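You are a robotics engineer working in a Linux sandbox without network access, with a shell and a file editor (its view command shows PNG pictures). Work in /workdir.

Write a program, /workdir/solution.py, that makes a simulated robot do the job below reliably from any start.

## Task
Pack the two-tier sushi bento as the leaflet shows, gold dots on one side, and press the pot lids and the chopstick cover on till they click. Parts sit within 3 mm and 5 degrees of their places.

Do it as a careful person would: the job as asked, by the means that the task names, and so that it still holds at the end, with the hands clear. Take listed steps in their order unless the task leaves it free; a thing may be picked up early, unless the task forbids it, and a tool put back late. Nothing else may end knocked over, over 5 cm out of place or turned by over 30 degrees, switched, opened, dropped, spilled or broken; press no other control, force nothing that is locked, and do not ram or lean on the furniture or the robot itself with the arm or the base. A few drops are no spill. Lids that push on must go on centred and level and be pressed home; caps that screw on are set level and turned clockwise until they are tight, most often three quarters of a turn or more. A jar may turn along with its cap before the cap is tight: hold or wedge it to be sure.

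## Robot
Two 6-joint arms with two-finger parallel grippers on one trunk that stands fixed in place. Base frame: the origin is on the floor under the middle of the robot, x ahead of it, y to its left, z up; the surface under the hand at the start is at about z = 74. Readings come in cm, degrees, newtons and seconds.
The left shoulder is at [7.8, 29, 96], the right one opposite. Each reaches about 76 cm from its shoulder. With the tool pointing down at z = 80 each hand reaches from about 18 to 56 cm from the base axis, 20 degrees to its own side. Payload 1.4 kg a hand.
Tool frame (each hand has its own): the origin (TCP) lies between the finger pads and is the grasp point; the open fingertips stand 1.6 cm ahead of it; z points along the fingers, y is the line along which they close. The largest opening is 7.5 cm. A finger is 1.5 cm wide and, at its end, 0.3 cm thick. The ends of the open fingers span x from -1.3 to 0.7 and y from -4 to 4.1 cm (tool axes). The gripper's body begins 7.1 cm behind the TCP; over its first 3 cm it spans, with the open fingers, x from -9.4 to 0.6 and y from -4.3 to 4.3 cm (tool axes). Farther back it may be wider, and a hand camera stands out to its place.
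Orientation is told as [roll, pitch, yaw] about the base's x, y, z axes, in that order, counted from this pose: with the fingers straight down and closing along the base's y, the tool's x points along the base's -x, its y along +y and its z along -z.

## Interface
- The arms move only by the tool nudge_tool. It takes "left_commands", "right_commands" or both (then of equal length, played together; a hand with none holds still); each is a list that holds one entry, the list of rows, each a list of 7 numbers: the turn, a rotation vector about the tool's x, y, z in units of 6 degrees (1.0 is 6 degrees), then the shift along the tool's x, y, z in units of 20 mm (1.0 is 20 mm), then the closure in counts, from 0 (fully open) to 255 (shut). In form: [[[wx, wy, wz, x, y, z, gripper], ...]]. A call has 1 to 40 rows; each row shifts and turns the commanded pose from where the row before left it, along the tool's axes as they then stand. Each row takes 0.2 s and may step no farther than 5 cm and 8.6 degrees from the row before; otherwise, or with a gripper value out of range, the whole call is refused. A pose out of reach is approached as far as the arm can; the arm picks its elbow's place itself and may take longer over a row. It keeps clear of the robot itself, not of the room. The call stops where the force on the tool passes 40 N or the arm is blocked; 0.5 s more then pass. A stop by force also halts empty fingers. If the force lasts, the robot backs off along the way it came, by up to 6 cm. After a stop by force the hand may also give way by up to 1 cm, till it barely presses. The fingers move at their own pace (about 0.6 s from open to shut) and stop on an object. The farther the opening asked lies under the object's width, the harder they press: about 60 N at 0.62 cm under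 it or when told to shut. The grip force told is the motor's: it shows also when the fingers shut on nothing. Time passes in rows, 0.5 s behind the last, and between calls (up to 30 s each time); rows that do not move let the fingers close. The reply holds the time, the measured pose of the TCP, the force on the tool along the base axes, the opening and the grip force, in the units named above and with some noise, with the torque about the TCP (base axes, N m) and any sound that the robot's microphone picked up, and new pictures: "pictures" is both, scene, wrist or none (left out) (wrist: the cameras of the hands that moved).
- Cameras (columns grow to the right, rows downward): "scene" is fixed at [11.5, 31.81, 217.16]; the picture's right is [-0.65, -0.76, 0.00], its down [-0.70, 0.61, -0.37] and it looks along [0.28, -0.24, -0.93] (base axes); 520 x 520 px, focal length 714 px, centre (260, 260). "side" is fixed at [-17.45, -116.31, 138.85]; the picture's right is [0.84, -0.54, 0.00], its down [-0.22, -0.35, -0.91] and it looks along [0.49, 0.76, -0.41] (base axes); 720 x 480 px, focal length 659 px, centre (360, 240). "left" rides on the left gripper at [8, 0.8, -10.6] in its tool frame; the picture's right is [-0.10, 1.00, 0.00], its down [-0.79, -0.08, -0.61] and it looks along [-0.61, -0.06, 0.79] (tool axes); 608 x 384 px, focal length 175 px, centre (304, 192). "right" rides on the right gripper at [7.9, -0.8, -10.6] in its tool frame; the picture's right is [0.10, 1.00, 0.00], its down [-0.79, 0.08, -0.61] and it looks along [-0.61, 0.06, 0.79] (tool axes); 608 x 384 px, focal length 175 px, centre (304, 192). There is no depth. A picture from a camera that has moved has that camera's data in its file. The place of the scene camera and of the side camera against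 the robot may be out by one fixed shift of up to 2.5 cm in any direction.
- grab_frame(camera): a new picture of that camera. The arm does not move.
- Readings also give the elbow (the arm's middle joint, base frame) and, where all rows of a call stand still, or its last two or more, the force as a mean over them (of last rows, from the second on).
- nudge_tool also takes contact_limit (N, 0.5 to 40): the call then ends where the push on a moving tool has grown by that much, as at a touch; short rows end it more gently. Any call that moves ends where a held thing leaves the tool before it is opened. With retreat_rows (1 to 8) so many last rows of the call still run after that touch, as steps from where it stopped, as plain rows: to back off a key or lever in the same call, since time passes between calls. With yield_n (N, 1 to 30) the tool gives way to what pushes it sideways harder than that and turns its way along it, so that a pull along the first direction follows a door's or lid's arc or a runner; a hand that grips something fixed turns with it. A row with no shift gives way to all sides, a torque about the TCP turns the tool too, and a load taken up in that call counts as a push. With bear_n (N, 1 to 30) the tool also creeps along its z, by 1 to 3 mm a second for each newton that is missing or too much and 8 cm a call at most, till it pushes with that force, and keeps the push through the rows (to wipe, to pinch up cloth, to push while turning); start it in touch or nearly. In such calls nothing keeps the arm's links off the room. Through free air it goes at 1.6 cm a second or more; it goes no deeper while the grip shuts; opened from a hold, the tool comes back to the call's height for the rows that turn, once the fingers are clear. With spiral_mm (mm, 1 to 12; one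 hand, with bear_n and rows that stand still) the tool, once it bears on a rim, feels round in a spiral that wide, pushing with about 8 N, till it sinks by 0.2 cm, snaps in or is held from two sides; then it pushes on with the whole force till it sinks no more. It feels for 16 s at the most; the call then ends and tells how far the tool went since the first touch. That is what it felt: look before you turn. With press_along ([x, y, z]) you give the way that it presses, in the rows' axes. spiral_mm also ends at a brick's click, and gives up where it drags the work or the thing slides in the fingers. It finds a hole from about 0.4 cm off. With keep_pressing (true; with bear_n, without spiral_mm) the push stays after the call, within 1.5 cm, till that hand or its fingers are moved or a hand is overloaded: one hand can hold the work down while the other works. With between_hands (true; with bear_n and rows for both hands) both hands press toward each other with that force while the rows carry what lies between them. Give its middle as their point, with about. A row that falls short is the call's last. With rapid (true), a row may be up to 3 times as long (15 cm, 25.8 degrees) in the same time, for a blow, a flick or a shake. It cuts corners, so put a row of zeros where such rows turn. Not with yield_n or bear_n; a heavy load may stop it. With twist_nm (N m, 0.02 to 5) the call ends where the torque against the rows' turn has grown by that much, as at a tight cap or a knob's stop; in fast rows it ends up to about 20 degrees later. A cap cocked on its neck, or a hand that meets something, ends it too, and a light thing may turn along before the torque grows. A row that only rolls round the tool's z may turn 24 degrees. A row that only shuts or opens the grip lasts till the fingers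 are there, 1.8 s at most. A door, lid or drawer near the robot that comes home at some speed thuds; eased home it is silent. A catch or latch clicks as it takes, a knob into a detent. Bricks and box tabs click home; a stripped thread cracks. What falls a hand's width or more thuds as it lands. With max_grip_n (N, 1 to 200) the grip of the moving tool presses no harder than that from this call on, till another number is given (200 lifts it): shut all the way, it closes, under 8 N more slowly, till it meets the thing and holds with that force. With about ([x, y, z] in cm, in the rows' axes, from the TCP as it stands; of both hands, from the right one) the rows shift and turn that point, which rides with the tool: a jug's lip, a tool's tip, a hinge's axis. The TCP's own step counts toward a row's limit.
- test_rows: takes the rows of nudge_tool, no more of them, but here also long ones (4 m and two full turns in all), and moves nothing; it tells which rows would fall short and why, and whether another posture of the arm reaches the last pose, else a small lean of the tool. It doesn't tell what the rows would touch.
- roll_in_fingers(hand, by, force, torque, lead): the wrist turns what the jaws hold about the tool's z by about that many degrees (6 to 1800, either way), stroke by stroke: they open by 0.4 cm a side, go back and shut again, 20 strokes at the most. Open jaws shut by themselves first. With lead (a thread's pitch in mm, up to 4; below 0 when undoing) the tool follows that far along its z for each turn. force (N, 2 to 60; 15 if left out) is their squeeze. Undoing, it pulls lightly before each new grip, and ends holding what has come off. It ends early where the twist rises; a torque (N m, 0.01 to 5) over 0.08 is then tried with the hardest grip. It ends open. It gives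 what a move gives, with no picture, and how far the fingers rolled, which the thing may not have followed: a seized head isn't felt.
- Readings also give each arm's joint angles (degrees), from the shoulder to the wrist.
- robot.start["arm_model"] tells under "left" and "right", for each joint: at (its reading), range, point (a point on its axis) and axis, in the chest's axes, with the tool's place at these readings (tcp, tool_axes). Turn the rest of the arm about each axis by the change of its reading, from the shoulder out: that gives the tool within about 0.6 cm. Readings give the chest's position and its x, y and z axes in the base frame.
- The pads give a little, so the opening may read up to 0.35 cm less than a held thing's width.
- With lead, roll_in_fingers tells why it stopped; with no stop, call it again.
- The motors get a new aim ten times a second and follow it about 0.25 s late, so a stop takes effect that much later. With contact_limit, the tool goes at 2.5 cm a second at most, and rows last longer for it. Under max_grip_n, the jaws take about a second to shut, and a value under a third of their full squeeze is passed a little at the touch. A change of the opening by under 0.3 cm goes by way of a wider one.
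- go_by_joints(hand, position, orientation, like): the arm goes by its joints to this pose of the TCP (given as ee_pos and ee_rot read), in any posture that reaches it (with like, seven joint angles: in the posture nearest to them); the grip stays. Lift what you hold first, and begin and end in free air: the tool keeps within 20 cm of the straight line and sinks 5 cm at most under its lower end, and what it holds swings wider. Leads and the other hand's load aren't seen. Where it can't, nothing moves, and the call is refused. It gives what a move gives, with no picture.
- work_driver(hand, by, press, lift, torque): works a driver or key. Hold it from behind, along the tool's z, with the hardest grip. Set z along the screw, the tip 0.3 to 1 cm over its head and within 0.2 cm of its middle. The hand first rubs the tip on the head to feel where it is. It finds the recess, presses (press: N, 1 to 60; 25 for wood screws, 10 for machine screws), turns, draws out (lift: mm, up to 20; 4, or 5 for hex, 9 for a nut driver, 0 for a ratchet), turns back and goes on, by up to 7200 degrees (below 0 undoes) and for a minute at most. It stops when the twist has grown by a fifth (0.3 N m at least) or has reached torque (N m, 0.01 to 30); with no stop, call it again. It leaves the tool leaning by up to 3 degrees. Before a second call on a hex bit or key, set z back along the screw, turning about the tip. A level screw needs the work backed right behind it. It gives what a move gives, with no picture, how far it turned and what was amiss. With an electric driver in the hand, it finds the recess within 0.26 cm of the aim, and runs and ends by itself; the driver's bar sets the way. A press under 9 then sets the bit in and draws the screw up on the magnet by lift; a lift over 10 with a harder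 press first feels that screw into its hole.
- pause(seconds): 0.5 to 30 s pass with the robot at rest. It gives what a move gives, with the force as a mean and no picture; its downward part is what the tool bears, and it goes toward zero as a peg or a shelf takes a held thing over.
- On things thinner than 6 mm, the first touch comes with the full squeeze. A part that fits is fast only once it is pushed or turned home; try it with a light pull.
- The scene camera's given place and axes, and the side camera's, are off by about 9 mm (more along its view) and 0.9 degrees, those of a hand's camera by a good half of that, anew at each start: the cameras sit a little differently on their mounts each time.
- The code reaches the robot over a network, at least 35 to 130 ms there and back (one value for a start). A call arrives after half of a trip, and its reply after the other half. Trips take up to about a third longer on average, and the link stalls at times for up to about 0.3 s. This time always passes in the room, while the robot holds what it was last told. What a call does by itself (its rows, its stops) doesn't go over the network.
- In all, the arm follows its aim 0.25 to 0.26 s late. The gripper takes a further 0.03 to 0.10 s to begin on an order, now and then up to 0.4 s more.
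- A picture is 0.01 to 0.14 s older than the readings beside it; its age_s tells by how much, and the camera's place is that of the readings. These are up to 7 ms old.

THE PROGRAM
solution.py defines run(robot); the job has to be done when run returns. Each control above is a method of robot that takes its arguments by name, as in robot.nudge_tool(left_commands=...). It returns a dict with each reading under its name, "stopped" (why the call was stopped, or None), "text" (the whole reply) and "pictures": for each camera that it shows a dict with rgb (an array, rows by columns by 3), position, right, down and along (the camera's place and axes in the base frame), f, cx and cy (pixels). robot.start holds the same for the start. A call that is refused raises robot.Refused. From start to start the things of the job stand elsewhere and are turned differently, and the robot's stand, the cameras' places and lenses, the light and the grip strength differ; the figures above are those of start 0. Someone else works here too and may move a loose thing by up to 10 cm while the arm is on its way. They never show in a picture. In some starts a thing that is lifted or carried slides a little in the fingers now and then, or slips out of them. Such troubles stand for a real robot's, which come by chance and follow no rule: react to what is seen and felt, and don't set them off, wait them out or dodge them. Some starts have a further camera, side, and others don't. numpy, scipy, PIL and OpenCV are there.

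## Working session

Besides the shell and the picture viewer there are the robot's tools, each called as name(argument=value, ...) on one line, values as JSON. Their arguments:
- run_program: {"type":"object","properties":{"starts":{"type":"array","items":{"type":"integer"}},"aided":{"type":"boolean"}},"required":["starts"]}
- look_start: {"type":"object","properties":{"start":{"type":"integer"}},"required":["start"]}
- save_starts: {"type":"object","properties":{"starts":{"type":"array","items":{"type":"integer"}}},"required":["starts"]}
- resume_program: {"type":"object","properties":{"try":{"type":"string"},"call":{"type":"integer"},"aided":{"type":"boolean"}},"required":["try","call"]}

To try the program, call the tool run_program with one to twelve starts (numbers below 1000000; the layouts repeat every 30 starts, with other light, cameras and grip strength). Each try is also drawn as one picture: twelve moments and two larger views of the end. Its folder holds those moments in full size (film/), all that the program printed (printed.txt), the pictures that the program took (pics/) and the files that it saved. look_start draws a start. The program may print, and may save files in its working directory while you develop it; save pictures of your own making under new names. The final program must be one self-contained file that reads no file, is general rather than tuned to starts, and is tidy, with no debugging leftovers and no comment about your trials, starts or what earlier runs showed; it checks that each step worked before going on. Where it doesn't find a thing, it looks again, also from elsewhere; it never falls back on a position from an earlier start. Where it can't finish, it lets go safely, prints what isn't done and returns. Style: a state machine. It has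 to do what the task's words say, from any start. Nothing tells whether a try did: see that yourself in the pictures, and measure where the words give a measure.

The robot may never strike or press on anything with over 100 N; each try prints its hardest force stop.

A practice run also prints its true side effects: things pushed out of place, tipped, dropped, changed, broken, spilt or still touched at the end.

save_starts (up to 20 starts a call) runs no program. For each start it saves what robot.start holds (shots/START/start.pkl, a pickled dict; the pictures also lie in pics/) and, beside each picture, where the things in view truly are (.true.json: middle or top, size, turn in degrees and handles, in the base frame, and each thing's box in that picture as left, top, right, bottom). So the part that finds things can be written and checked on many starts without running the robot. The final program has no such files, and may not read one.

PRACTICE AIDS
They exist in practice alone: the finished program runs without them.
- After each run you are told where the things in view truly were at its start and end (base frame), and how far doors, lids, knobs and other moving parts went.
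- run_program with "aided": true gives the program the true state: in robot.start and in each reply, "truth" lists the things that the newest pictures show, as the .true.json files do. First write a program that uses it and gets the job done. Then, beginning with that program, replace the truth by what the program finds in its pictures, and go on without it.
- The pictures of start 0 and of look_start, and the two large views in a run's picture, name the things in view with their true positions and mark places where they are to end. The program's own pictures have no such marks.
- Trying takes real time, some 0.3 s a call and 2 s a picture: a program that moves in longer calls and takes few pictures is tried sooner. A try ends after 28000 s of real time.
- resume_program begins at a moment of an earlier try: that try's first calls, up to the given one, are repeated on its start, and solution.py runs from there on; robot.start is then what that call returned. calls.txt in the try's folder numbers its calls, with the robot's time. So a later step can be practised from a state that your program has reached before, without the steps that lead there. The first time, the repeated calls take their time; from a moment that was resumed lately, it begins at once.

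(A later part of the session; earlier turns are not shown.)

```bash
cd /workdir && cat m/c_vision.py
```

```text
# -------------------------------------------------------------------------------------- colours

# For each colour, in a picture balanced to white paper and to the table's brightness: the mean and
# the spread of log brightness, of log red over green and of log green over blue, and how common it is.
COLOURS = {
    'table': (4.65, 0.22, 0.23, 0.35, 0.05, 0.06, 30),
    'sheen': (4.88, 0.12, 0.10, 0.13, 0.04, 0.05, 3),
    'black': (3.60, 0.02, -0.01, 0.45, 0.05, 0.05, 5),
    'glare': (4.50, 0.0, -0.01, 0.35, 0.035, 0.035, 1),
    'red': (4.70, 0.98, 0.12, 0.35, 0.20, 0.09, 4),
    'chilli': (4.80, 1.10, 0.32, 0.30, 0.10, 0.05, 1.5),
    'pink': (5.00, 0.52, 0.03, 0.25, 0.16, 0.05, 0.5),
    'green': (4.35, -0.27, 0.78, 0.35, 0.09, 0.17, 1),
    'nori': (3.78, -0.01, 0.18, 0.30, 0.08, 0.09, 0.5),
    'rice': (5.18, 0.10, 0.23, 0.16, 0.045, 0.06, 1),
    'cream': (5.25, 0.02, 0.11, 0.20, 0.04, 0.04, 1),
    'white': (5.22, 0.0, 0.0, 0.24, 0.025, 0.025, 5),
    'gold': (4.85, 0.27, 0.92, 0.35, 0.09, 0.22, 0.5),
    'bamboo': (5.15, 0.19, 0.33, 0.20, 0.045, 0.07, 1),
    'carrot': (5.28, 0.50, 0.70, 0.17, 0.12, 0.20, 0.3),
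    'avocado': (5.13, -0.21, 0.72, 0.16, 0.08, 0.22, 0.3),
    'cabbage': (5.15, 0.95, -0.66, 0.18, 0.30, 0.24, 0.3),
}
TABLE_LEVEL, SHADES = 85.0, 64


def tones(rgb):
    logs = np.log(rgb + 10.0)
    return np.stack([logs.max(-1), logs[..., 0] - logs[..., 1], logs[..., 1] - logs[..., 2]], -1)


def colour_tables():
    """For each cell of a grid over the square roots of r, g and b: how likely each colour is, and how
    well the cell fits each colour if that may lie in shade."""
    levels = ((np.arange(SHADES) + 0.5) * 18 / SHADES) ** 2
    grid = tones(np.stack(np.meshgrid(levels, levels, levels, indexing='ij'), -1).reshape(-1, 3))
    odds, fits = {}, {}
    for name, (*mean, light, red, blue, share) in COLOURS.items():
        sigma = np.array([light, red, blue])
        odds[name] = share / sigma.prod() * (1 + (((grid - mean) / sigma) ** 2).sum(1) / 8) ** -5.5
        shade = np.clip(grid[:, :1] - mean[0], -1.1, 0)
        shaded = tones(np.maximum(np.exp(mean[0] - np.array([0, mean[1], mean[1] + mean[2]])
                                         - max(0, -mean[1], -mean[1] - mean[2])) - 10, 0) * np.exp(1.1 * shade))
        fits[name] = np.exp(-(((grid - shaded) / (sigma + [0, 0.03, 0.03])) ** 2).sum(1) / 6).astype(np.float32)
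    total = sum(odds.values()) + 0.5
    return {name: (value / total).astype(np.float32) for name, value in odds.items()}, fits


COLOUR_ODDS, COLOUR_FITS = colour_tables()


def colour_gain(pictures):
    """The gains that make a camera show white things grey and the table at its usual brightness."""
    pixels = np.vstack([cv2.blur(picture['rgb'], (3, 3))[::3, ::3].reshape(-1, 3) for picture in pictures])
    pixels = pixels[pixels.max(1) < 245].astype(np.float32)
    cast, bins = np.log((pixels[:, :2] + 1) / (pixels[:, 1:] + 1)), np.arange(-0.12, 0.2, 0.005)
    counts = np.histogram2d(*cast.T, bins, weights=pixels[:, 1] ** 4)[0]
    red, blue = bins[list(np.unravel_index(cv2.GaussianBlur(counts, (0, 0), 2).argmax(), counts.shape))] + 0.0025
    gain = np.exp([-red, 0, blue])
    table = np.abs(tones(pixels * gain)[:, 1:] - COLOURS['table'][1:3]).max(1) < 0.06
    return (gain * TABLE_LEVEL / np.median(pixels[table & (pixels[:, 1] > 30), 1])).astype(np.float32)


def balanced(rgb, gain):
    """The picture with these gains; a channel that is overexposed is at least as bright as the others."""
    result = rgb.astype(np.float32) * gain
    return np.where(rgb > 248, result.max(2, keepdims=True), result)


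def sample(image, pixels, outside=0.0):
    pixels = np.clip(pixels, -1000, 5000).astype(np.float32)
    return cv2.remap(image, pixels[..., 0], pixels[..., 1], cv2.INTER_LINEAR, borderValue=outside)


class View:
    """A picture. pose is where its camera was; clear is 1 where the gripper is not in the way."""

    def __init__(self, picture, gain, pose):
        self.rgb = cv2.GaussianBlur(balanced(picture['rgb'], gain), (0, 0), 0.5)
        self.focal = picture['f']
        self.centre = np.array([picture['cx'], picture['cy']]) - 0.5
        self.pose = pose
        self.clear = np.zeros(self.rgb.shape[:2], np.float32)
        self.clear[2:-2, 2:-2] = 1
        shade = np.minimum(np.sqrt(self.rgb) * (SHADES / 18), SHADES - 1).astype(np.int32)
        self.cell = (shade[..., 0] * SHADES + shade[..., 1]) * SHADES + shade[..., 2]
        self.maps = {}

    def shows(self, colours):
        """How likely each pixel is to have one of the colours."""
        if colours not in self.maps:
            self.maps[colours] = sum(COLOUR_ODDS[name][self.cell] for name in colours)
            if colours == WOOD:
                self.maps[colours] *= self.stands_out()
        return self.maps[colours]

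    def may_show(self, colours):
        """Like shows, but also for the colours in shade."""
        if ('shaded', colours) not in self.maps:
            fits = [0.6 * COLOUR_FITS[name][self.cell] for name in colours if name in COLOUR_FITS]
            self.maps['shaded', colours] = np.max(fits + [self.shows(colours)], 0)
        return self.maps['shaded', colours]

    def yellowness(self):
        return np.log(np.clip(self.rgb @ np.float32([0.5, 1, -0.5]), 0, None) + 10)

    def stands_out(self):
        """How much yellower and lighter than its surroundings a narrow thing is at each pixel."""
        window = np.ones((27, 27) if self.focal < 400 else (11, 11), np.uint8)
        return np.clip(cv2.morphologyEx(self.yellowness(), cv2.MORPH_TOPHAT, window) * 5 - 0.5, 0, 1)

    def pixels(self, points):
        """The pixels of points given in the camera's frame."""
        return points[..., :2] / np.maximum(points[..., 2:], 1e-3) * self.focal + self.centre

    def project(self, points):
        return self.pixels(place(inverse(self.pose), points))

    def without(self, parts):
        """The view with these parts hidden."""
        view = copy.copy(self)
        view.clear = self.clear.copy()
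        for part in parts:
            view.hide(place(part.world(), part.kind.body.corners), 0)
        return view

    def hide(self, points, grow):
        """Marks the hull of these points as hidden, as far as it lies before the camera."""
        points = place(inverse(self.pose), points)
        if points[:, 2].max() > 2:
            self.cover(np.c_[points[:, :2], np.maximum(points[:, 2], 1)], grow)

    def cover(self, points, grow):
        """Marks the hull of these points, given in the camera's frame, as hidden."""
        hull = cv2.convexHull(np.clip(self.pixels(points), -3000, 3000).round().astype(np.int32))
        cv2.fillConvexPoly(self.clear, hull, 0)
        cv2.polylines(self.clear, [hull], True, 0, 2 * grow + 1)


# ------------------------------------------------------------------------------ fitting outlines

Fit = namedtuple('Fit', 'step information seen share')
EDGE_NOISE = 0.6


def outline_points(view, outline, relative):
    """Points along a silhouette, a few pixels apart, and for each the way along it, outside on its right."""
    eye = inverse(relative)[:3, 3]
    edges = outline.solid.silhouette(eye)
    height = edges[:, :, 2].mean(1)
    sight = eye - outline.solid.centre
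    faces = outline.facing is None or sight @ outline.facing > 0.2 * norm(sight)
    edges = edges[(height >= outline.low) & (height <= outline.high) & faces]
    start, along = edges[:, 0], edges[:, 1] - edges[:, 0]
    across = np.cross(start - eye, along)
    spans = norm(across) / (norm(start - eye) * norm(start + along - eye)) * view.focal
    marks = np.r_[0, np.cumsum(spans)]
    at = np.arange(1.0, marks[-1], max(2.5, marks[-1] / 160))
    k = np.searchsorted(marks, at) - 1
    side = np.sign(((start - outline.solid.centre) * across).sum(1))
    return start[k] + along[k] * ((at - marks[k]) / spans[k])[:, None], along[k] * side[k, None]


def find_edges(view, colours, pixels, normals, reach):
    """Along each normal, how far off the colours end, and how sure that is. With no colours, any edge will do."""
    offsets = np.arange(-reach - 2.5, reach + 2.6, 0.5)
    lines = pixels[:, None] + normals[:, None] * offsets[:, None]
    rgb = sample(view.rgb, lines)
    change = rgb[:, 7:-3] - rgb[:, 3:-7]
    if colours in (BLACK, RED):
        change -= 0.75 * change.mean(2, keepdims=True)
    slope, offsets = norm(change), offsets[5:-5]
    peak = slope >= cv2.dilate(slope, np.ones((1, 3), np.uint8))
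    sure = peak * slope / (slope + 10)
    if colours:
        inside, outside = (cv2.blur(sample(image, lines), (3, 1)) for image in (view.may_show(colours), view.shows(colours)))
        sure *= np.clip(1.5 * inside[:, 1:-9], 0, 1) * (1 - 0.8 * outside[:, 9:-1])
    sure *= cv2.erode(sample(view.clear, lines), np.ones((1, 7), np.uint8))[:, 5:-5] > 0.99
    best = (sure * np.exp(-0.5 * (offsets / reach) ** 2)).argmax(1)
    rows = np.arange(len(best))
    weight = np.clip(slope - 0.6 * slope[rows, best, None], 0, None) + 1e-6
    weight *= np.abs(offsets - offsets[best, None]) <= 1.5
    return (weight * offsets).sum(1) / weight.sum(1), np.clip(3 * sure[rows, best] - 0.3, 0, 1)


def pixel_jacobian(view, relative, points, normals):
    """How far each point moves along its normal for a step of the part in its own axes."""
    seen = place(relative, points)
    gradient = np.c_[normals, -(normals * seen[:, :2]).sum(1) / seen[:, 2]] * view.focal / seen[:, 2:]
    gradient = gradient @ relative[:3, :3]
    return np.c_[gradient, np.cross(points, gradient)]


def fit_outlines(view, contours, relative, prior, start, reaches):
    """Moves a part, from relative @ pose_of(start) in the camera's frame, till its outlines lie on the
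    picture's edges. contours(pose) gives each visible outline with its points and directions;
    prior is the covariance of the step. The edges of one outline may share a small bias."""
    step, stiffness = start, np.linalg.inv(prior)
    for reach in reaches:
        pose, found = relative @ pose_of(step), []
        for outline, points, along in contours(pose):
            pixels = view.pixels(place(pose, points))
            keep = (place(pose, points)[:, 2] > 2) & (sample(view.clear, pixels[None])[0] > 0.99)
            if keep.sum() < 3:
                continue
            points, pixels = points[keep], pixels[keep]
            normals = np.cross(place(pose, points), along[keep] @ pose[:3, :3].T)[:, :2]
            normals /= norm(normals)[:, None]
            offset, sure = find_edges(view, outline.colours, pixels, normals, reach)
            angle = np.arctan2(normals[:, 1], normals[:, 0])[:, None]
            bias = np.c_[np.cos(angle * [0, 1, 2]), np.sin(angle * [1, 2])] * outline.bias
            found.append((points, normals, pixels + normals * offset[:, None], sure, bias))
        if not found:
            return Fit(step, np.zeros((6, 6)), 0, 0.0)
        for scale in (reach / 2, reach / 3, reach / 4):
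            pose = relative @ pose_of(step)
            information, pull, hits = np.zeros((6, 6)), np.zeros(6), []
            for points, normals, targets, sure, bias in found:
                miss = ((targets - view.pixels(place(pose, points))) * normals).sum(1)
                weight = sure / (1 + (miss / max(scale, 0.7)) ** 2) ** 2 / EDGE_NOISE ** 2
                columns = np.c_[pixel_jacobian(view, pose, points, normals), miss]
                shared = (bias.T * weight) @ columns
                sums = (columns.T * weight) @ columns - shared.T @ np.linalg.solve(
                    (bias.T * weight) @ bias + np.eye(5), shared)
                information += sums[:6, :6]
                pull += sums[:6, 6]
                hits.append(sure * (np.abs(miss) < 1 + bias[0, 0]))
            step = step_of(pose_of(step) @ pose_of(np.linalg.solve(information + stiffness, pull - stiffness @ step)))
    hits = np.concatenate(hits)
    return Fit(step, information, len(hits), hits.mean())


# ------------------------------------------------------------------------------ searching the table

Hit = namedtuple('Hit', 'score x y yaw')


def ground_map(views, colours, heights, xs, ys):
    """For a grid over the table, how much each cell shows the colours at all these heights, and
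    whether it was seen; the views count the more the finer they are."""
    total, weights = 0.0, 1e-9
    for view in views:
        member, weight = 1.0, 1.0
        for z in heights:
            origin = place(inverse(view.pose), np.array([[0, 0, z]]))[0].astype(np.float32)
            axes = view.pose[:3, :3].astype(np.float32)
            points = origin + xs[None, :, None] * axes[0] + ys[:, None, None] * axes[1]
            pixels = view.pixels(points)
            member = np.minimum(member, sample(view.shows(colours), pixels))
            weight = np.minimum(weight, sample(view.clear, pixels))
        weight = weight * view.focal ** 2 * (view.pose[2, 3] - z) / norm(points) ** 3
        total, weights = total + member * weight, weights + weight
    seen = np.minimum(weights / 8, 1)
    return (total / weights * seen).astype(np.float32), seen.astype(np.float32)


def stencil(patch, yaw, cell, half):
    """A patch, turned, as a filter on the grid."""
    mask = np.zeros((2 * half + 1, 2 * half + 1), np.uint8).repeat(4, 0).repeat(4, 1)
    for polygon, value in ((patch.area, 255), (patch.hole, 0)):
        if polygon is not None:
            corners = (polygon @ turn('z', yaw)[:2, :2].T / cell + half) * 4 + 1.5
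            cv2.fillPoly(mask, [(corners * 16).round().astype(np.int32)], value, shift=4)
    mask = cv2.resize(mask.astype(np.float32), None, fx=0.25, fy=0.25, interpolation=cv2.INTER_AREA)
    return mask / mask.sum()


def search(views, kind, floor, low, high, yaws=None, count=1):
    """The best places for a part that stands at this height with its middle between low and high."""
    size = max(norm(patch.area).max() for patch in kind.patches)
    cell = 0.45 if size > 10 else 0.22
    half = math.ceil(size / cell) + 1
    xs, ys = (np.arange(a - half * cell, b + (half + 1) * cell, cell, np.float32) for a, b in zip(low, high))
    maps = [ground_map(views, patch.colours, [floor + z for z in patch.heights], xs, ys) for patch in kind.patches]
    if yaws is None:
        yaws = np.arange(0, kind.period or 1, 50 / size)
    best, best_yaw = 0.0, 0.0
    for yaw in yaws:
        score = 1.0
        for patch, (member, seen) in zip(kind.patches, maps):
            mask = stencil(patch, yaw, cell, half)
            member, seen = (cv2.matchTemplate(image, mask, cv2.TM_CCORR) for image in (member, seen))
            score = score * (member if patch.wanted else seen - member) / np.maximum(seen, 0.6)
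        best, best_yaw = np.maximum(score, best), np.where(score > best, yaw, best_yaw)
    hits = []
    for _ in range(count):
        row, column = np.unravel_index(best.argmax(), best.shape)
        hits.append(Hit(float(best[row, column]), float(xs[column + half]), float(ys[row + half]), best_yaw[row, column]))
        taken = rounded(kind.plan, 1.0) @ turn('z', hits[-1].yaw)[:2, :2].T / cell + (column, row)
        cv2.fillPoly(best, [taken.round().astype(np.int32)], 0)
    return hits
```

```bash
cd /workdir && cat m/d_world.py m/f_sight.py
```

```text
# ------------------------------------------------------------------------------ the world model

def frame(node):
    return node.world() if node else np.eye(4)


class Node:
    """Something with an uncertain pose in the frame of its parent."""

    def __init__(self, model, parent, pose, sigma):
        self.model, self.parent, self.pose = model, parent, pose
        self.span = model.add(self, sigma)

    def world(self):
        return frame(self.parent) @ self.pose

    def jacobian(self):
        """The step, in the world's axes, that each unknown of the model gives this node."""
        result = self.parent.jacobian() if self.parent else np.zeros((6, len(self.model.covariance)))
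        result[:, self.span] += self.own_jacobian()
        return result

    def own_jacobian(self):
        return adjoint(self.world())

    def correct(self, change):
        self.pose = self.pose @ pose_of(change)

    def put(self, parent, pose, sigma):
        """Forgets what was known, and takes this pose in the world, fixed to this parent."""
        self.parent = parent
        self.pose = inverse(frame(parent)) @ pose
        self.model.forget(self.span, sigma)


class Part(Node):
    def __init__(self, model, kind, pose, sigma):
        super().__init__(model, None, pose, sigma)
        self.kind, self.facing = kind, 0.0
        model.parts.append(self)

    def __str__(self):
        return self.kind.name

    def base(self):
        """The lowest part of the stack that it belongs to."""
        return self.parent.base() if isinstance(self.parent, Part) else self

    def family(self):
        """The part with all that rides on it."""
        return [self] + [each for part in self.model.parts if part.parent is self for each in part.family()]

    def spin(self, degrees):
        """Turns its own axes about their z."""
        self.pose = self.pose @ turn('z', degrees)
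        change, covariance = adjoint(turn('z', -degrees)), self.model.covariance
        covariance[self.span] = change @ covariance[self.span]
        covariance[:, self.span] = covariance[:, self.span] @ change.T


class Tool(Node):
    """A hand's true pose. Its joints are off by a fixed amount, by sag and by their play, yet the
    fingertips are read nearly right in the middle of the arm's range."""

    OFFSET = [0.1, 1, 1, 3.5, 3, 5]
    SAG = [0.4, 0.4, 0.4, 0.4]
    PLAY = [0.3, 0.15, 0.15, 0.2, 0.2, 0.3]

    def __init__(self, model, foot):
        stand = Node(model, None, shift(*foot, SHOULDER_HEIGHT), spread(1.5, 0.7, 0.8, 1.2))
        super().__init__(model, stand, np.eye(4), self.OFFSET + self.SAG + self.PLAY)
        self.foot, self.errors = foot, np.zeros(self.span.stop - self.span.start)
        self.reading = self.angles = self.twists = None
        self.read(shift(foot[0] + 35, foot[1], TABLE + 6) @ DOWN)
        model.absorb(self, None, Fit(np.zeros(6), np.diag([10.0] * 3 + [0.0] * 3), 0, 0))

    def mixing(self, q):
        """How the errors add up at the joints."""
        forearm, hand = np.sin(np.cumsum(q[1:4])[1:] * DEG)
        levers = [np.sin(q[1] * DEG) + forearm - 1.4, 2 * (forearm - 0.9), 2 * hand, 2 * np.sin(q[4] * DEG)]
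        return np.c_[np.eye(6), np.eye(6)[:, 1:5] * levers, np.eye(6)]

    def read(self, pose):
        """Takes a new reading; the joints that have moved lie anywhere in their play again."""
        angles = backward(self.foot, pose)
        travel = np.full(6, 99.0) if self.angles is None else np.abs(angles - self.angles)
        kept = np.exp(-travel / 1.0 - travel.max() / 10)
        self.errors[-6:] *= kept
        self.model.fade(slice(self.span.stop - 6, self.span.stop), kept, self.PLAY)
        self.reading, self.angles = pose, angles
        self.correct(0.0)

    def correct(self, change):
        self.errors += change
        true, twists = forward((0, 0), self.angles + self.mixing(self.angles) @ self.errors)
        lower = shift(z=-SHOULDER_HEIGHT)
        self.pose = lower @ true @ inverse(forward(self.foot, self.angles)[0]) @ self.reading
        self.twists = adjoint(lower) @ twists @ self.mixing(self.angles) * DEG

    def own_jacobian(self):
        return adjoint(self.parent.world()) @ self.twists

    def angles_for(self, poses):
        """About what the joints read with the tool truly at these poses."""
        return backward((0, 0), shift(z=SHOULDER_HEIGHT) @ inverse(self.parent.world()) @ poses) - self.errors[:6]

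    def reading_for(self, pose):
        angles = self.angles_for(pose)
        return forward(self.foot, angles - self.mixing(angles)[:, 6:] @ self.errors[6:])[0]

    def pose_at(self, angles):
        true = forward((0, 0), angles + self.mixing(angles) @ self.errors)[0]
        return self.parent.world() @ shift(z=-SHOULDER_HEIGHT) @ true


class Model:
    """All nodes with their joint covariance: a Kalman filter over poses."""

    def __init__(self):
        self.nodes, self.parts = [], []
        self.covariance = np.zeros((0, 0))

    def add(self, node, sigma):
        span = slice(len(self.covariance), len(self.covariance) + len(sigma))
        self.covariance = np.pad(self.covariance, (0, len(sigma)))
        self.nodes.append(node)
        self.forget(span, sigma)
        return span

    def fade(self, span, kept, sigma):
        self.covariance[span] *= kept[:, None]
        self.covariance[:, span] *= kept
        self.covariance[span, span] += np.diag((1 - kept ** 2) * np.square(sigma))

    def forget(self, span, sigma):
        self.fade(span, np.zeros(len(sigma)), sigma)

    def hand_over(self, node, parent):
        """Fixes a node to another parent, keeping what is known of its pose."""
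        pose, jacobian, _ = self.relation(node, parent)
        self.covariance[node.span] = jacobian @ self.covariance
        self.covariance[:, node.span] = self.covariance @ jacobian.T
        node.parent, node.pose = parent, pose

    def loosen(self, node, sigma):
        self.covariance[node.span, node.span] += np.diag(np.square(sigma))

    def relation(self, node, other):
        """The node's pose in the other's frame, its jacobian in the node's axes and its covariance."""
        pose = node.world()
        jacobian = adjoint(inverse(pose)) @ (node.jacobian() - (other.jacobian() if other else 0))
        return inverse(frame(other)) @ pose, jacobian, jacobian @ self.covariance @ jacobian.T + 1e-9 * np.eye(6)

    def absorb(self, node, other, fit):
        """Corrects all nodes by a fit of this node in the other's frame."""
        relative, jacobian, prior = self.relation(node, other)
        gain = self.covariance @ jacobian.T @ np.linalg.inv(prior)
        target = relative @ pose_of(fit.step)
        for _ in range(2):
            change = gain @ step_of(inverse(node.world()) @ frame(other) @ target)
            for each in self.nodes:
                if change[each.span].any():
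                    each.correct(change[each.span])
        self.covariance -= gain @ (prior - np.linalg.inv(np.linalg.inv(prior) + fit.information)) @ gain.T
        self.covariance = (self.covariance + self.covariance.T) / 2

    def visible(self, part, eye, points, poses=None):
        """Which points of a part's outline can be told from the eye: no part is in front of them,
        and no large one of the same colours behind. poses holds parts that are taken to lie elsewhere."""
        free = np.ones(len(points), bool)
        middle, rays = points.mean(0), (points - eye) / norm(points - eye)[:, None]
        size, sight = norm(points - middle).max(), (middle - eye) / norm(middle - eye)
        for other in self.parts:
            pose = poses[other] if poses and other in poses else other.world()
            if other is part or norm(np.cross(pose[:3, 3] - eye, sight)) > size + other.kind.radius + other.kind.height:
                continue
            alike = (part.kind.large and other.kind.large and other.parent is None and other.family() == [other]
                     and other.kind.patches[0].colours == part.kind.patches[0].colours)
            local = place(inverse(pose), np.vstack([eye, points + rays * (30 if alike else -0.4)]))
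            for block in other.kind.blocks:
                free &= ~block.hides(local[0], local[1:], 0.12)
        return free

    def fit(self, view, camera, part, members, start, reaches):
        """Fits the outlines of some parts that move as one with this part."""
        relative, _, prior = self.relation(part, camera)
        view.pose = camera.world()
        inner = {each: inverse(part.world()) @ each.world() for each in members + part.family()}

        def contours(pose):
            poses = {each: view.pose @ pose @ inner[each] for each in inner}
            for member in members:
                for outline in member.kind.outlines:
                    points, along = outline_points(view, outline, pose @ inner[member])
                    if len(points) > 2:
                        free = self.visible(member, view.pose[:3, 3], place(poses[member], points), poses)
                        if free.any():
                            yield outline, place(inner[member], points[free]), along[free] @ inner[member][:3, :3].T

        return fit_outlines(view, contours, relative, prior, start, reaches)

    def lay_flat(self, part, host, seat):
        """Takes it as known that a part rests level at the height of this seat."""
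        step = step_of(inverse(part.world()) @ nearest_turn(0, frame(host) @ seat, part.world()))
        information = np.diag([0, 0, 0.03 ** -2, (0.5 * DEG) ** -2, (0.5 * DEG) ** -2, 0])
        prior = self.relation(part, host)[2]
        step = np.linalg.solve(np.linalg.inv(prior) + information, information @ step)
        self.absorb(part, host, Fit(step, information, 0, 0))


# ------------------------------------------------------------------------------------ the hands

def finger_edges(width):
    """Points on the edges of both fingers in the tool's frame, and the way along them."""
    points, along = [], []
    for side in (-1, 1):
        for line, sense in ((FINGER_BACK, -side), (FINGER_FACE, side)):
            line = (line + [0, width / 2, 0]) * [1, side, 1]
            for a, b in zip(line, line[1:]):
                count = max(3, int(norm(b - a) / 0.15))
                points += [a + (b - a) * (k + 0.5) / count for k in range(count)]
                along += [(b - a) * sense] * count
    return np.array(points), np.array(along)


def hide_gripper(view, tool, width):
    """Marks the gripper in a hand camera's view; tool is the tool's pose in the camera's frame."""
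    mirror = -np.sign(inverse(tool)[1, 3])
    for side in (-1, 1):
        finger = np.vstack([FINGER_BACK, FINGER_FACE, [[0.6, 2.6, -7], [-7, 0.4, -5.5], [-7, 2.6, -7]]])
        for piece in ([0, 1, 3, 4, 5], [1, 2, 5, 6, 7, 8, 9]):
            view.cover(place(tool, (finger[piece] + [0, width / 2, 0]) * [1, side, 1]), 2)
    view.cover(place(tool, np.array([[0.7, mirror * (y - width / 2), z] for y in (-2.6, 3.6) for z in (-5.6, -8)])), 2)
    view.cover(place(tool, np.array([[0.7, y, z] for y in (-4.6, 4.6) for z in (-6.9, -13)])), 2)


def fit_fingers(model, pictures, gain, camera, width):
    """Finds a hand camera's mount from the fingers, which stay sharp in the mean of its pictures."""
    view = View(dict(pictures[0], rgb=np.mean([picture['rgb'] for picture in pictures], 0)), gain, camera.world())
    light = np.log(cv2.GaussianBlur(view.rgb.mean(2), (0, 0), 1.2) + 15)
    view.maps['finger',] = np.clip((cv2.dilate(light, np.ones((9, 9), np.uint8)) - light) * 5, 0, 1)
    relative, _, prior = model.relation(camera.parent, camera)
    points, along = finger_edges(width)
    seen = place(relative, points[::3])
    normals = np.cross(seen, along[::3] @ relative[:3, :3].T)[:, :2]
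    normals *= 3 / norm(normals)[:, None]
    shifts = np.mgrid[-1.2:1.21:0.12, -1.2:1.21:0.12, -2.2:2.21:0.2].reshape(3, -1).T
    pixels = view.pixels(seen + shifts[:, None])
    contrast = np.clip(sample(light, pixels + normals) - sample(light, pixels - normals), -0.3, 0.3).mean(1)
    start = np.r_[shifts[contrast.argmax()] @ relative[:3, :3], 0, 0, 0]
    fit = fit_outlines(view, lambda pose: [(Outline(None, ('finger',)), points, along)], relative, prior, start, (4, 3, 2, 2))
    if fit.share > 0.5:
        model.absorb(camera.parent, camera, fit)
    return fit.share > 0.5


# ------------------------------------------------------------------------- keeping track by sight

def rest_spread(kind):
    """How well the pose of a part is known that was found lying about; food may lie on a mat or on its edge."""
    if kind in (*MAKI.values(), ROLL, BALL):
        return spread(0.5, 0.3, 8, 8)
    if kind in (DIVIDER, CHOPSTICK):
        return spread(0.5, 0.1, 1.5, 4) * [1, 1, 1, 3 if kind is DIVIDER else 1, 1, 1]
    return spread(0.5, 0.03, 0.2, 4)


def rest_height(kind):
    return TABLE + {DIVIDER: 0.4, CHOPSTICK: 1.2}.get(kind, 0.3 if kind in (*MAKI.values(), ROLL, BALL) else 0.0)


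def measure(model, view, camera, part, members=None):
    """Fits the outlines of a part, or of some that move with it, and tells how surprising the result is."""
    relative, _, prior = model.relation(part, camera)
    doubt = math.sqrt(np.trace(prior[:3, :3]) / 2)
    blur = doubt * view.focal / norm(relative[:3, 3])
    starts, view.pose, pose = [np.zeros(6)], camera.world(), part.world()
    if blur > 4 and lean_of(pose) < 25:
        turned = min(3 * math.sqrt(prior[5, 5]) / DEG, part.kind.period / 2)
        yaws = yaw_of(pose) + np.linspace(-turned, turned, 1 + 2 * int(turned * part.kind.radius / 40))
        rivals = [other for other in model.parts if other.kind is part.kind and other is not part]
        reach = min([3 * doubt] + [norm(other.world()[:2, 3] - pose[:2, 3]) / 2 for other in rivals])
        hit = search([view], part.kind, pose[2, 3], pose[:2, 3] - reach, pose[:2, 3] + reach,
                     yaws if len(yaws) > 1 else [yaw_of(pose)])[0]
        if hit.score > 0.25:
            found = upright(hit.x, hit.y, pose[2, 3], hit.yaw) @ turn('z', -yaw_of(pose)) @ shift(*-pose[:3, 3]) @ pose
            starts.append(step_of(inverse(pose) @ found))
    fits = [model.fit(view, camera, part, members or [part], start, (9, 6, 4, 3, 2) if blur > 2 else (5, 3, 2))
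            for start in starts]
    fit = max(fits, key=lambda fit: fit.share * math.sqrt(fit.seen))
    surprise = fit.step @ np.linalg.solve(prior, fit.step)
    log('    match', part, fit.seen, '%.2f' % fit.share, 'chi %.0f' % surprise, 'blur %.1f' % blur, fit.step * [1, 1, 1, 57, 57, 57])  #D
    return fit, surprise


def match(model, view, camera, part, least=0.5, most=25, members=None):
    """Corrects the model by a part's outlines in a view, if at least this share of them is found, with at
    most this surprise. Tells whether that is so, or gives None if too little of them is in sight."""
    fit, surprise = measure(model, view, camera, part, members)
    if fit.seen < 15:
        return None
    if fit.share < least or surprise > most:
        return False
    model.absorb(part, camera, fit)
    read_mark(model, view, camera, part)
    return True


def follow(model, view, camera, part, sizes=(0.4, 1.5, 4.0), least=0.6):
    """Finds a part again that has been pushed, with all that rides on it, or has slid in the fingers."""
    held, members = isinstance(part.parent, Tool), part.family()
    top = max(members, key=lambda each: (each.kind.large, each.world()[2, 3])) if part.kind.large else part
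    for size in sizes:
        covariance = model.covariance.copy()
        lean = min(10 * size, 15) if held or not part.kind.large else 2 if part.parent else 0
        model.loosen(part, spread(size, size if held else 0.3 if lean else 0, lean, 25 * size / part.kind.radius))
        if match(model, view, camera, top, least + 0.03 * size, members=members):
            return True
        model.covariance = covariance
    return False


def track(model, view, camera, part):
    """Like match, but allows that the part, or the stack that it belongs to, has moved."""
    result = match(model, view, camera, part)
    if result is False and part.base() is not part and follow(model, view, camera, part.base()):
        result = match(model, view, camera, part)
    return follow(model, view, camera, part) if result is False else result


def track_held(model, view, camera, part):
    """Like track, for a part in the camera's own hand: the same sight again tells nothing new."""
    covariance = model.covariance.copy()
    model.loosen(part, spread(0.03, 0.1, 1.0, 0.6))
    fit, surprise = measure(model, view, camera, part)
    relative = inverse(camera.world()) @ part.world()
    before, after = (place(pose, part.kind.body.corners) for pose in (relative, relative @ pose_of(fit.step)))
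    moved = np.median(norm(view.pixels(after) - view.pixels(before)))
    found = fit.seen >= 15 and fit.share > 0.5 and surprise < 25
    if found and moved > 0.5:
        model.absorb(part, camera, fit)
    else:
        model.covariance = covariance
    if found:
        read_mark(model, view, camera, part)
        return True
    return None if fit.seen < 15 else follow(model, view, camera, part, (0.4, 1.5))


def notice(model, view, camera, part):
    """Uses a part that happens to be in sight, but only where its outlines are plain."""
    fit, surprise = measure(model, view, camera, part)
    if fit.seen >= 15 and fit.share > 0.75:
        if surprise < 10:
            model.absorb(part, camera, fit)
            read_mark(model, view, camera, part)
        else:
            follow(model, view, camera, part, (0.4,), 0.75)


def read_mark(model, view, camera, part):
    """Gathers evidence on which way round a part lies, and turns it in the model if need be."""
    view.pose = camera.world()
    if part.kind.mark:
        part.facing += mark_shown(model, view, part, 0) - mark_shown(model, view, part, 180)
    elif part.kind is CHOPSTICK:
        part.facing += read_ends(model, view, camera, part)
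    if part.facing < 0:
        part.spin(180)
        part.facing *= -1


def mark_shown(model, view, part, angle):
    """From 1 if the mark shows where the part, so turned, would have it, to -1 if it does not; 0 if that is not in sight."""
    mark, pose = part.kind.mark, part.world() @ turn('z', angle)
    points = place(pose, mark.points)
    sight, pixels = view.pose[:3, 3] - points.mean(0), view.project(points)[None]
    sharp = sight @ pose[:3, :3] @ mark.facing / norm(sight) ** 2 * view.focal > 3
    if sharp and sample(view.clear, pixels).min() > 0.99 and model.visible(part, view.pose[:3, 3], points).all():
        return np.clip(sample(view.shows(mark.colours), pixels).mean() * 3 - 1, -1, 1)
    return 0.0


def read_ends(model, view, camera, part):
    """Finds the ends of a chopstick from its width along its line. Tells how sure it is that the tip
    is where the model has it: from 1 to -1."""
    along, across, shifts = np.arange(-130, 131) / 10, np.arange(-17, 18) / 20, np.arange(-35, 36) / 10
    points = place(part.world(), np.stack(np.broadcast_arrays(along[:, None], across, 0.45), -1))
    pixels = view.project(points)
    seen = (sample(view.clear, pixels).min(1) > 0.99) & model.visible(part, view.pose[:3, 3], points[:, 17] + 0.15 * UP)
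    seen &= norm(pixels[:, -1] - pixels[:, 0]) > 10
    light = np.exp(cv2.blur(sample(view.yellowness(), pixels), (1, 3)))
    ground = np.where(across < 0, light[:, :5].mean(1, keepdims=True), light[:, -5:].mean(1, keepdims=True))
    peak = light[:, 14:21].max(1, keepdims=True)
    ridge = (peak > 1.12 * ground).all(1)
    seen &= ridge | (peak < 1.12 * ground).all(1)
    body = ridge & seen & (np.abs(along) < 6)
    if body.sum() < 20:
        return 0.0
    width = ridge * np.clip((light - ground) / np.maximum(peak - ground, 1), 0, 1)[:, 5:-5].sum(1)
    shapes = np.interp(np.array([1, -1])[:, None, None] * (along - shifts[:, None]), (-8.5, 5.6, 8.5), (1, 1, 0.5), 0, 0)
    costs = np.minimum(np.abs(width / np.median(width[body]) - shapes), 0.5) @ seen / 10
    sense, best = np.unravel_index(costs.argmin(), costs.shape)
    log('    ends', sense, shifts[best], '%.2f %.2f %.2f/%.2f' % (*costs.min(1), costs[:, np.abs(shifts - shifts[best]) > 0.55].min(), seen.sum() / 110))  #D
    if costs[:, np.abs(shifts - shifts[best]) > 0.55].min() < costs.min() + 0.15 or costs.min() > seen.sum() / 110:
        return 0.0
    if abs(shifts[best]) > 0.25:
        model.loosen(part, np.r_[2 * abs(shifts[best]), np.zeros(5)])
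        model.absorb(part, camera, Fit(np.r_[shifts[best], np.zeros(5)], np.diag([25.0, 0, 0, 0, 0, 0]), 0, 0))
    return np.clip((costs[1].min() - costs[0].min()) * 3, -1, 1)
```

```bash
cd /workdir && cat m/e_arm.py
```

```text
# ------------------------------------------------------------------------------------- the arms

# Joint angles at which an arm is out of the overhead camera's view, and out of the other arm's way.
ASIDE = np.array([-85, -20, 105, 85, 0, 0])
REST = {'right': ASIDE, 'left': np.array([0, -25, 65, 80, 0, 0])}


class Trouble(Exception):
    """Something did not go as planned."""


def camera_pose(picture):
    pose = shift(*picture['position'])
    pose[:3, :3] = Rotation.from_matrix(np.array([picture[axis] for axis in ('right', 'down', 'along')]).T).as_matrix()
    return pose


def miss(pose, goal):
    """How far a pose is from a goal: sideways, upward and in degrees."""
    offset = pose[:3, 3] - goal[:3, 3]
    return norm(offset[:2]), offset[2], norm(step_of(inverse(goal) @ pose)[3:]) / DEG


class Arm:
    """One arm with its hand and camera. Poses are true ones, as far as the model knows them; aim is
    the commanded pose, which the soft joints trail: by sag in free air, and by their friction."""

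    def __init__(self, robot, model, side):
        self.robot, self.side = robot, side
        self.foot = (6.0, 30.0 if side == 'left' else -30.0)
        self.tool = Tool(model, self.foot)
        self.take(robot.start)
        self.aim, self.opening = self.tool.reading, WIDEST
        mount = inverse(self.aim) @ camera_pose(robot.start['pictures'][side])
        self.camera = Node(model, self.tool, mount, spread(0.3, 0.6, 0.5, 0.5))
        self.gain, self.held, self.clicks = None, None, 0
        self.sag, self.friction = np.zeros(6), np.zeros(6)

    def take(self, reply):
        pose = shift(*reply[self.side + '_ee_pos'])
        pose[:3, :3] = Rotation.from_euler('xyz', reply[self.side + '_ee_rot'], degrees=True).as_matrix()
        self.tool.read(pose @ DOWN)
        self.reply, self.width = reply, reply[self.side + '_width']

    def pose(self):
        return self.tool.world()

    def bearing(self, point):
        return math.degrees(math.atan2(point[1] - self.foot[1], point[0] - self.foot[0]))

    def play(self, aims, hold=1, **options):
        """Commands these poses in turn, and holds the last for some rows. Tells why it stopped, if it did."""
        way, closure = [self.aim], float(np.clip(255 * (1 - self.opening / WIDEST), 0, 255))
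        for aim in aims:
            step = step_of(inverse(way[-1]) @ aim)
            count = math.ceil(max(norm(step[:3]) / 4.5, norm(step[3:]) / (8 * DEG), 1))
            way += [way[-1] @ pose_of(step * (k + 1) / count) for k in range(count)]
        way += [way[-1]] * hold
        for change in np.diff(backward(self.foot, np.array(way)), axis=0):
            self.friction = np.clip(self.friction + change, -JOINT_FRICTION, JOINT_FRICTION)
        steps = [step_of(inverse(a) @ b) for a, b in zip(way, way[1:])]
        rows = [[*map(float, step[3:] / (6 * DEG)), *map(float, step[:3] / 2), closure] for step in steps]
        for first in range(0, len(rows), 40):
            self.take(self.robot.nudge_tool(**{self.side + '_commands': [rows[first:first + 40]]}, **options))
            self.clicks += sum(str(self.reply.get('heard')).count(sound) for sound in ('snap', 'click'))
            stopped = self.reply['stopped'] or next((key for key in self.reply if 'out of reach' in key), None)
            self.aim = self.tool.reading if stopped else way[min(first + 40, len(rows))]
            if stopped:
                return stopped
        return None

    def move(self, aims, hold=1, **options):
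        stopped = self.play(aims, hold, **options)
        if stopped:
            raise Trouble(f'the {self.side} arm stopped: {stopped}')

    def is_free(self):
        """Notes that the hand touches nothing, so that its sag is known."""
        self.sag = backward(self.foot, self.aim) - self.tool.angles - self.friction

    def held_off(self):
        """How far the tool is held off the pose that it would take in free air: sideways and upward."""
        return miss(self.tool.reading, forward(self.foot, backward(self.foot, self.aim) - self.sag - self.friction)[0])[:2]

    def ease(self):
        """Takes the aim back, so that the arm no longer pushes."""
        step = step_of(inverse(self.aim) @ forward(self.foot, np.clip(self.tool.angles + self.sag, JOINT_LOW, JOINT_HIGH))[0])
        count = math.ceil(norm(step[:3]) + 1)
        self.move([self.aim @ pose_of(step * (k + 1) / count) for k in range(count)])
        self.friction = np.zeros(6)

    def swing(self, waypoints):
        """Goes through free air by way of these joint angles."""
        aims = [self.aim]
        for q in waypoints:
            start = backward(self.foot, aims[-1])
            poses = [forward(self.foot, between)[0] for between in np.linspace(start, q, 7)]
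            steps = np.array([step_of(inverse(a) @ b) for a, b in zip(poses, poses[1:])])
            count = math.ceil(6 * max(norm(steps[:, :3]).max() / 3, norm(steps[:, 3:]).max() / (7 * DEG)) + 1e-6)
            aims += [forward(self.foot, between)[0] for between in [*np.linspace(start, q, count + 1)[1:], q]]
        self.move(aims[1:], 2)
        log('  swing', self.side, len(aims), self.tool.angles, 'lead', self.aim[:3, 3] - self.tool.reading[:3, 3])  #D
        aside, above, _ = miss(self.tool.reading, self.aim)
        load = 1.0 if self.held and self.held.kind.large else 0.0
        if aside > 2 + load or not -2.2 - load < above < 2 or any('leant on' in key for key in self.reply):
            self.ease()
            if norm(miss(self.tool.reading, self.aim)[:2]) > 2:
                self.aim = self.tool.reading
            raise Trouble(f'the {self.side} hand is held back')
        self.is_free()

    def line(self, pose, pace):
        """The aims that take the tool straight to a pose, with the aim as far ahead as it is now;
        joints that turn back first have their friction taken up."""
        end = self.tool.reading_for(pose) @ inverse(self.tool.reading) @ self.aim
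        step = step_of(inverse(self.aim) @ end)
        if norm(step[3:]) > 25 * DEG:
            raise Trouble(f'the {self.side} hand would have to turn close to things')
        count = math.ceil(max(norm(step[:3]) / pace, norm(step[3:]) / (4 * DEG)) + 1e-6)
        angles = backward(self.foot, np.array([self.aim @ pose_of(step * (k + 1) / count) for k in range(count)]))
        change = angles[-1] - backward(self.foot, self.aim)
        angles += (np.abs(change) > 0.25) * (JOINT_FRICTION * np.sign(change) - self.friction)
        return [forward(self.foot, q)[0] for q in np.clip(angles, JOINT_LOW, JOINT_HIGH)]

    def slide(self, pose, pace=1.0):
        self.move(self.line(pose, pace))

    def settle(self, pose, sideways=0.05, upward=0.1):
        """Corrects the aim till the tool is at the pose, as near as friction allows. Tells whether its way was free."""
        for _ in range(7):
            aside, above, turned = miss(self.pose(), pose)
            log('    settle', step_of(inverse(pose) @ self.pose()) * [1, 1, 1, 57, 57, 57], self.aim[:3, 3] - self.tool.reading[:3, 3])  #D
            if aside < sideways and abs(above) < upward and turned < 8 * sideways:
                break
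            self.slide(pose)
            if norm(self.held_off()) > 1.2:
                log('    settle held back', self.aim[:3, 3] - self.tool.reading[:3, 3])  #D
                self.ease()
                return False
        return True

    def rise(self, height):
        """Goes straight up by this much."""
        start = self.pose()
        for goal in (0.8, height, height):
            if miss(self.pose(), start)[1] < goal - 0.4:
                self.slide(shift(z=goal) @ start, 0.5)
                log('    rise', (self.pose() - start)[:3, 3])  #D

    def descend(self, pose, height, stride=0.6):
        """Goes down over a pose till it is that high above it, or meets something. Tells whether it got there."""
        above, forces = miss(self.pose(), pose)[1], [self.reply[self.side + '_force'][2]]
        for _ in range(8 + 2 * abs(int((above - height) / stride))):
            if above < height + 0.15:
                return True
            goal = max(above - stride, height)
            self.slide(shift(z=goal) @ pose, 0.4)
            before, above, (aside, held) = above, miss(self.pose(), pose)[1], self.held_off()
            forces.append(self.reply[self.side + '_force'][2])
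            log('    descend %.2f aside %.2f held %.2f %.2f' % (above, miss(self.pose(), pose)[0], aside, held), self.reply[self.side + '_force'])  #D
            if max(aside, held) > 1.4 or (before - above < stride / 2 and held > 0.7 and forces[-1] > np.median(forces[:-1]) + 2.5):
                break
            if above < goal + 0.05 and math.hypot(aside, held) < 0.4:
                self.is_free()
        self.ease()
        return False

    def loaded(self, pose, point, force):
        """The aim at which the tool, reading this pose, pushes with a force at one of its points."""
        angles = backward(self.foot, pose)
        torques = forward(self.foot, angles)[1].T @ np.r_[force, np.cross(place(pose, point[None])[0], force)]
        return forward(self.foot, angles + self.sag + torques / JOINT_STIFFNESS)[0]

    def push(self, point, force, travel):
        """Pushes straight down at a point of the tool, harder and harder, till something clicks, the force
        is reached or the tool has gone that far; then eases off."""
        clicks, start = self.clicks, self.pose()
        for load in np.arange(4, force + 1, 3):
            aim = self.loaded(self.tool.reading, point, -load * UP)
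            self.move([self.aim @ pose_of(step_of(inverse(self.aim) @ aim) / 2), aim])
            log('    push', load, (self.pose() - start)[:3, 3], self.reply[self.side + '_force'], self.reply[self.side + '_moment'], self.clicks)  #D
            if self.clicks > clicks or miss(self.pose(), start)[1] < -travel or miss(self.pose(), start)[0] > 0.8:
                break
        self.ease()

    def stroke(self, pose, force):
        """Draws the fingertips to a pose, as they press on something."""
        start, end = self.tool.reading, self.tool.reading_for(pose)
        step, way = step_of(inverse(start) @ end), (end - start)[:3, 3]
        self.move([self.loaded(start @ pose_of(step * share), FINGERTIP * UP, force * (0.25 * way / norm(way) * (share > 0) - UP))
                   for share in np.linspace(0, 1, 2 + int(norm(way) / 0.4))])

    def open(self, opening):
        self.opening = min(opening, WIDEST)
        self.move([], 3)

    def shut(self, squeeze):
        self.opening = 0.0
        self.move([], 6, max_grip_n=squeeze)

    def picture(self):
        self.move([], 1, pictures='wrist')
        return self.reply['pictures'][self.side]

    def view(self, picture):
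        view = View(picture, self.gain, self.camera.world())
        hide_gripper(view, inverse(self.camera.pose), self.width)
        return view
```

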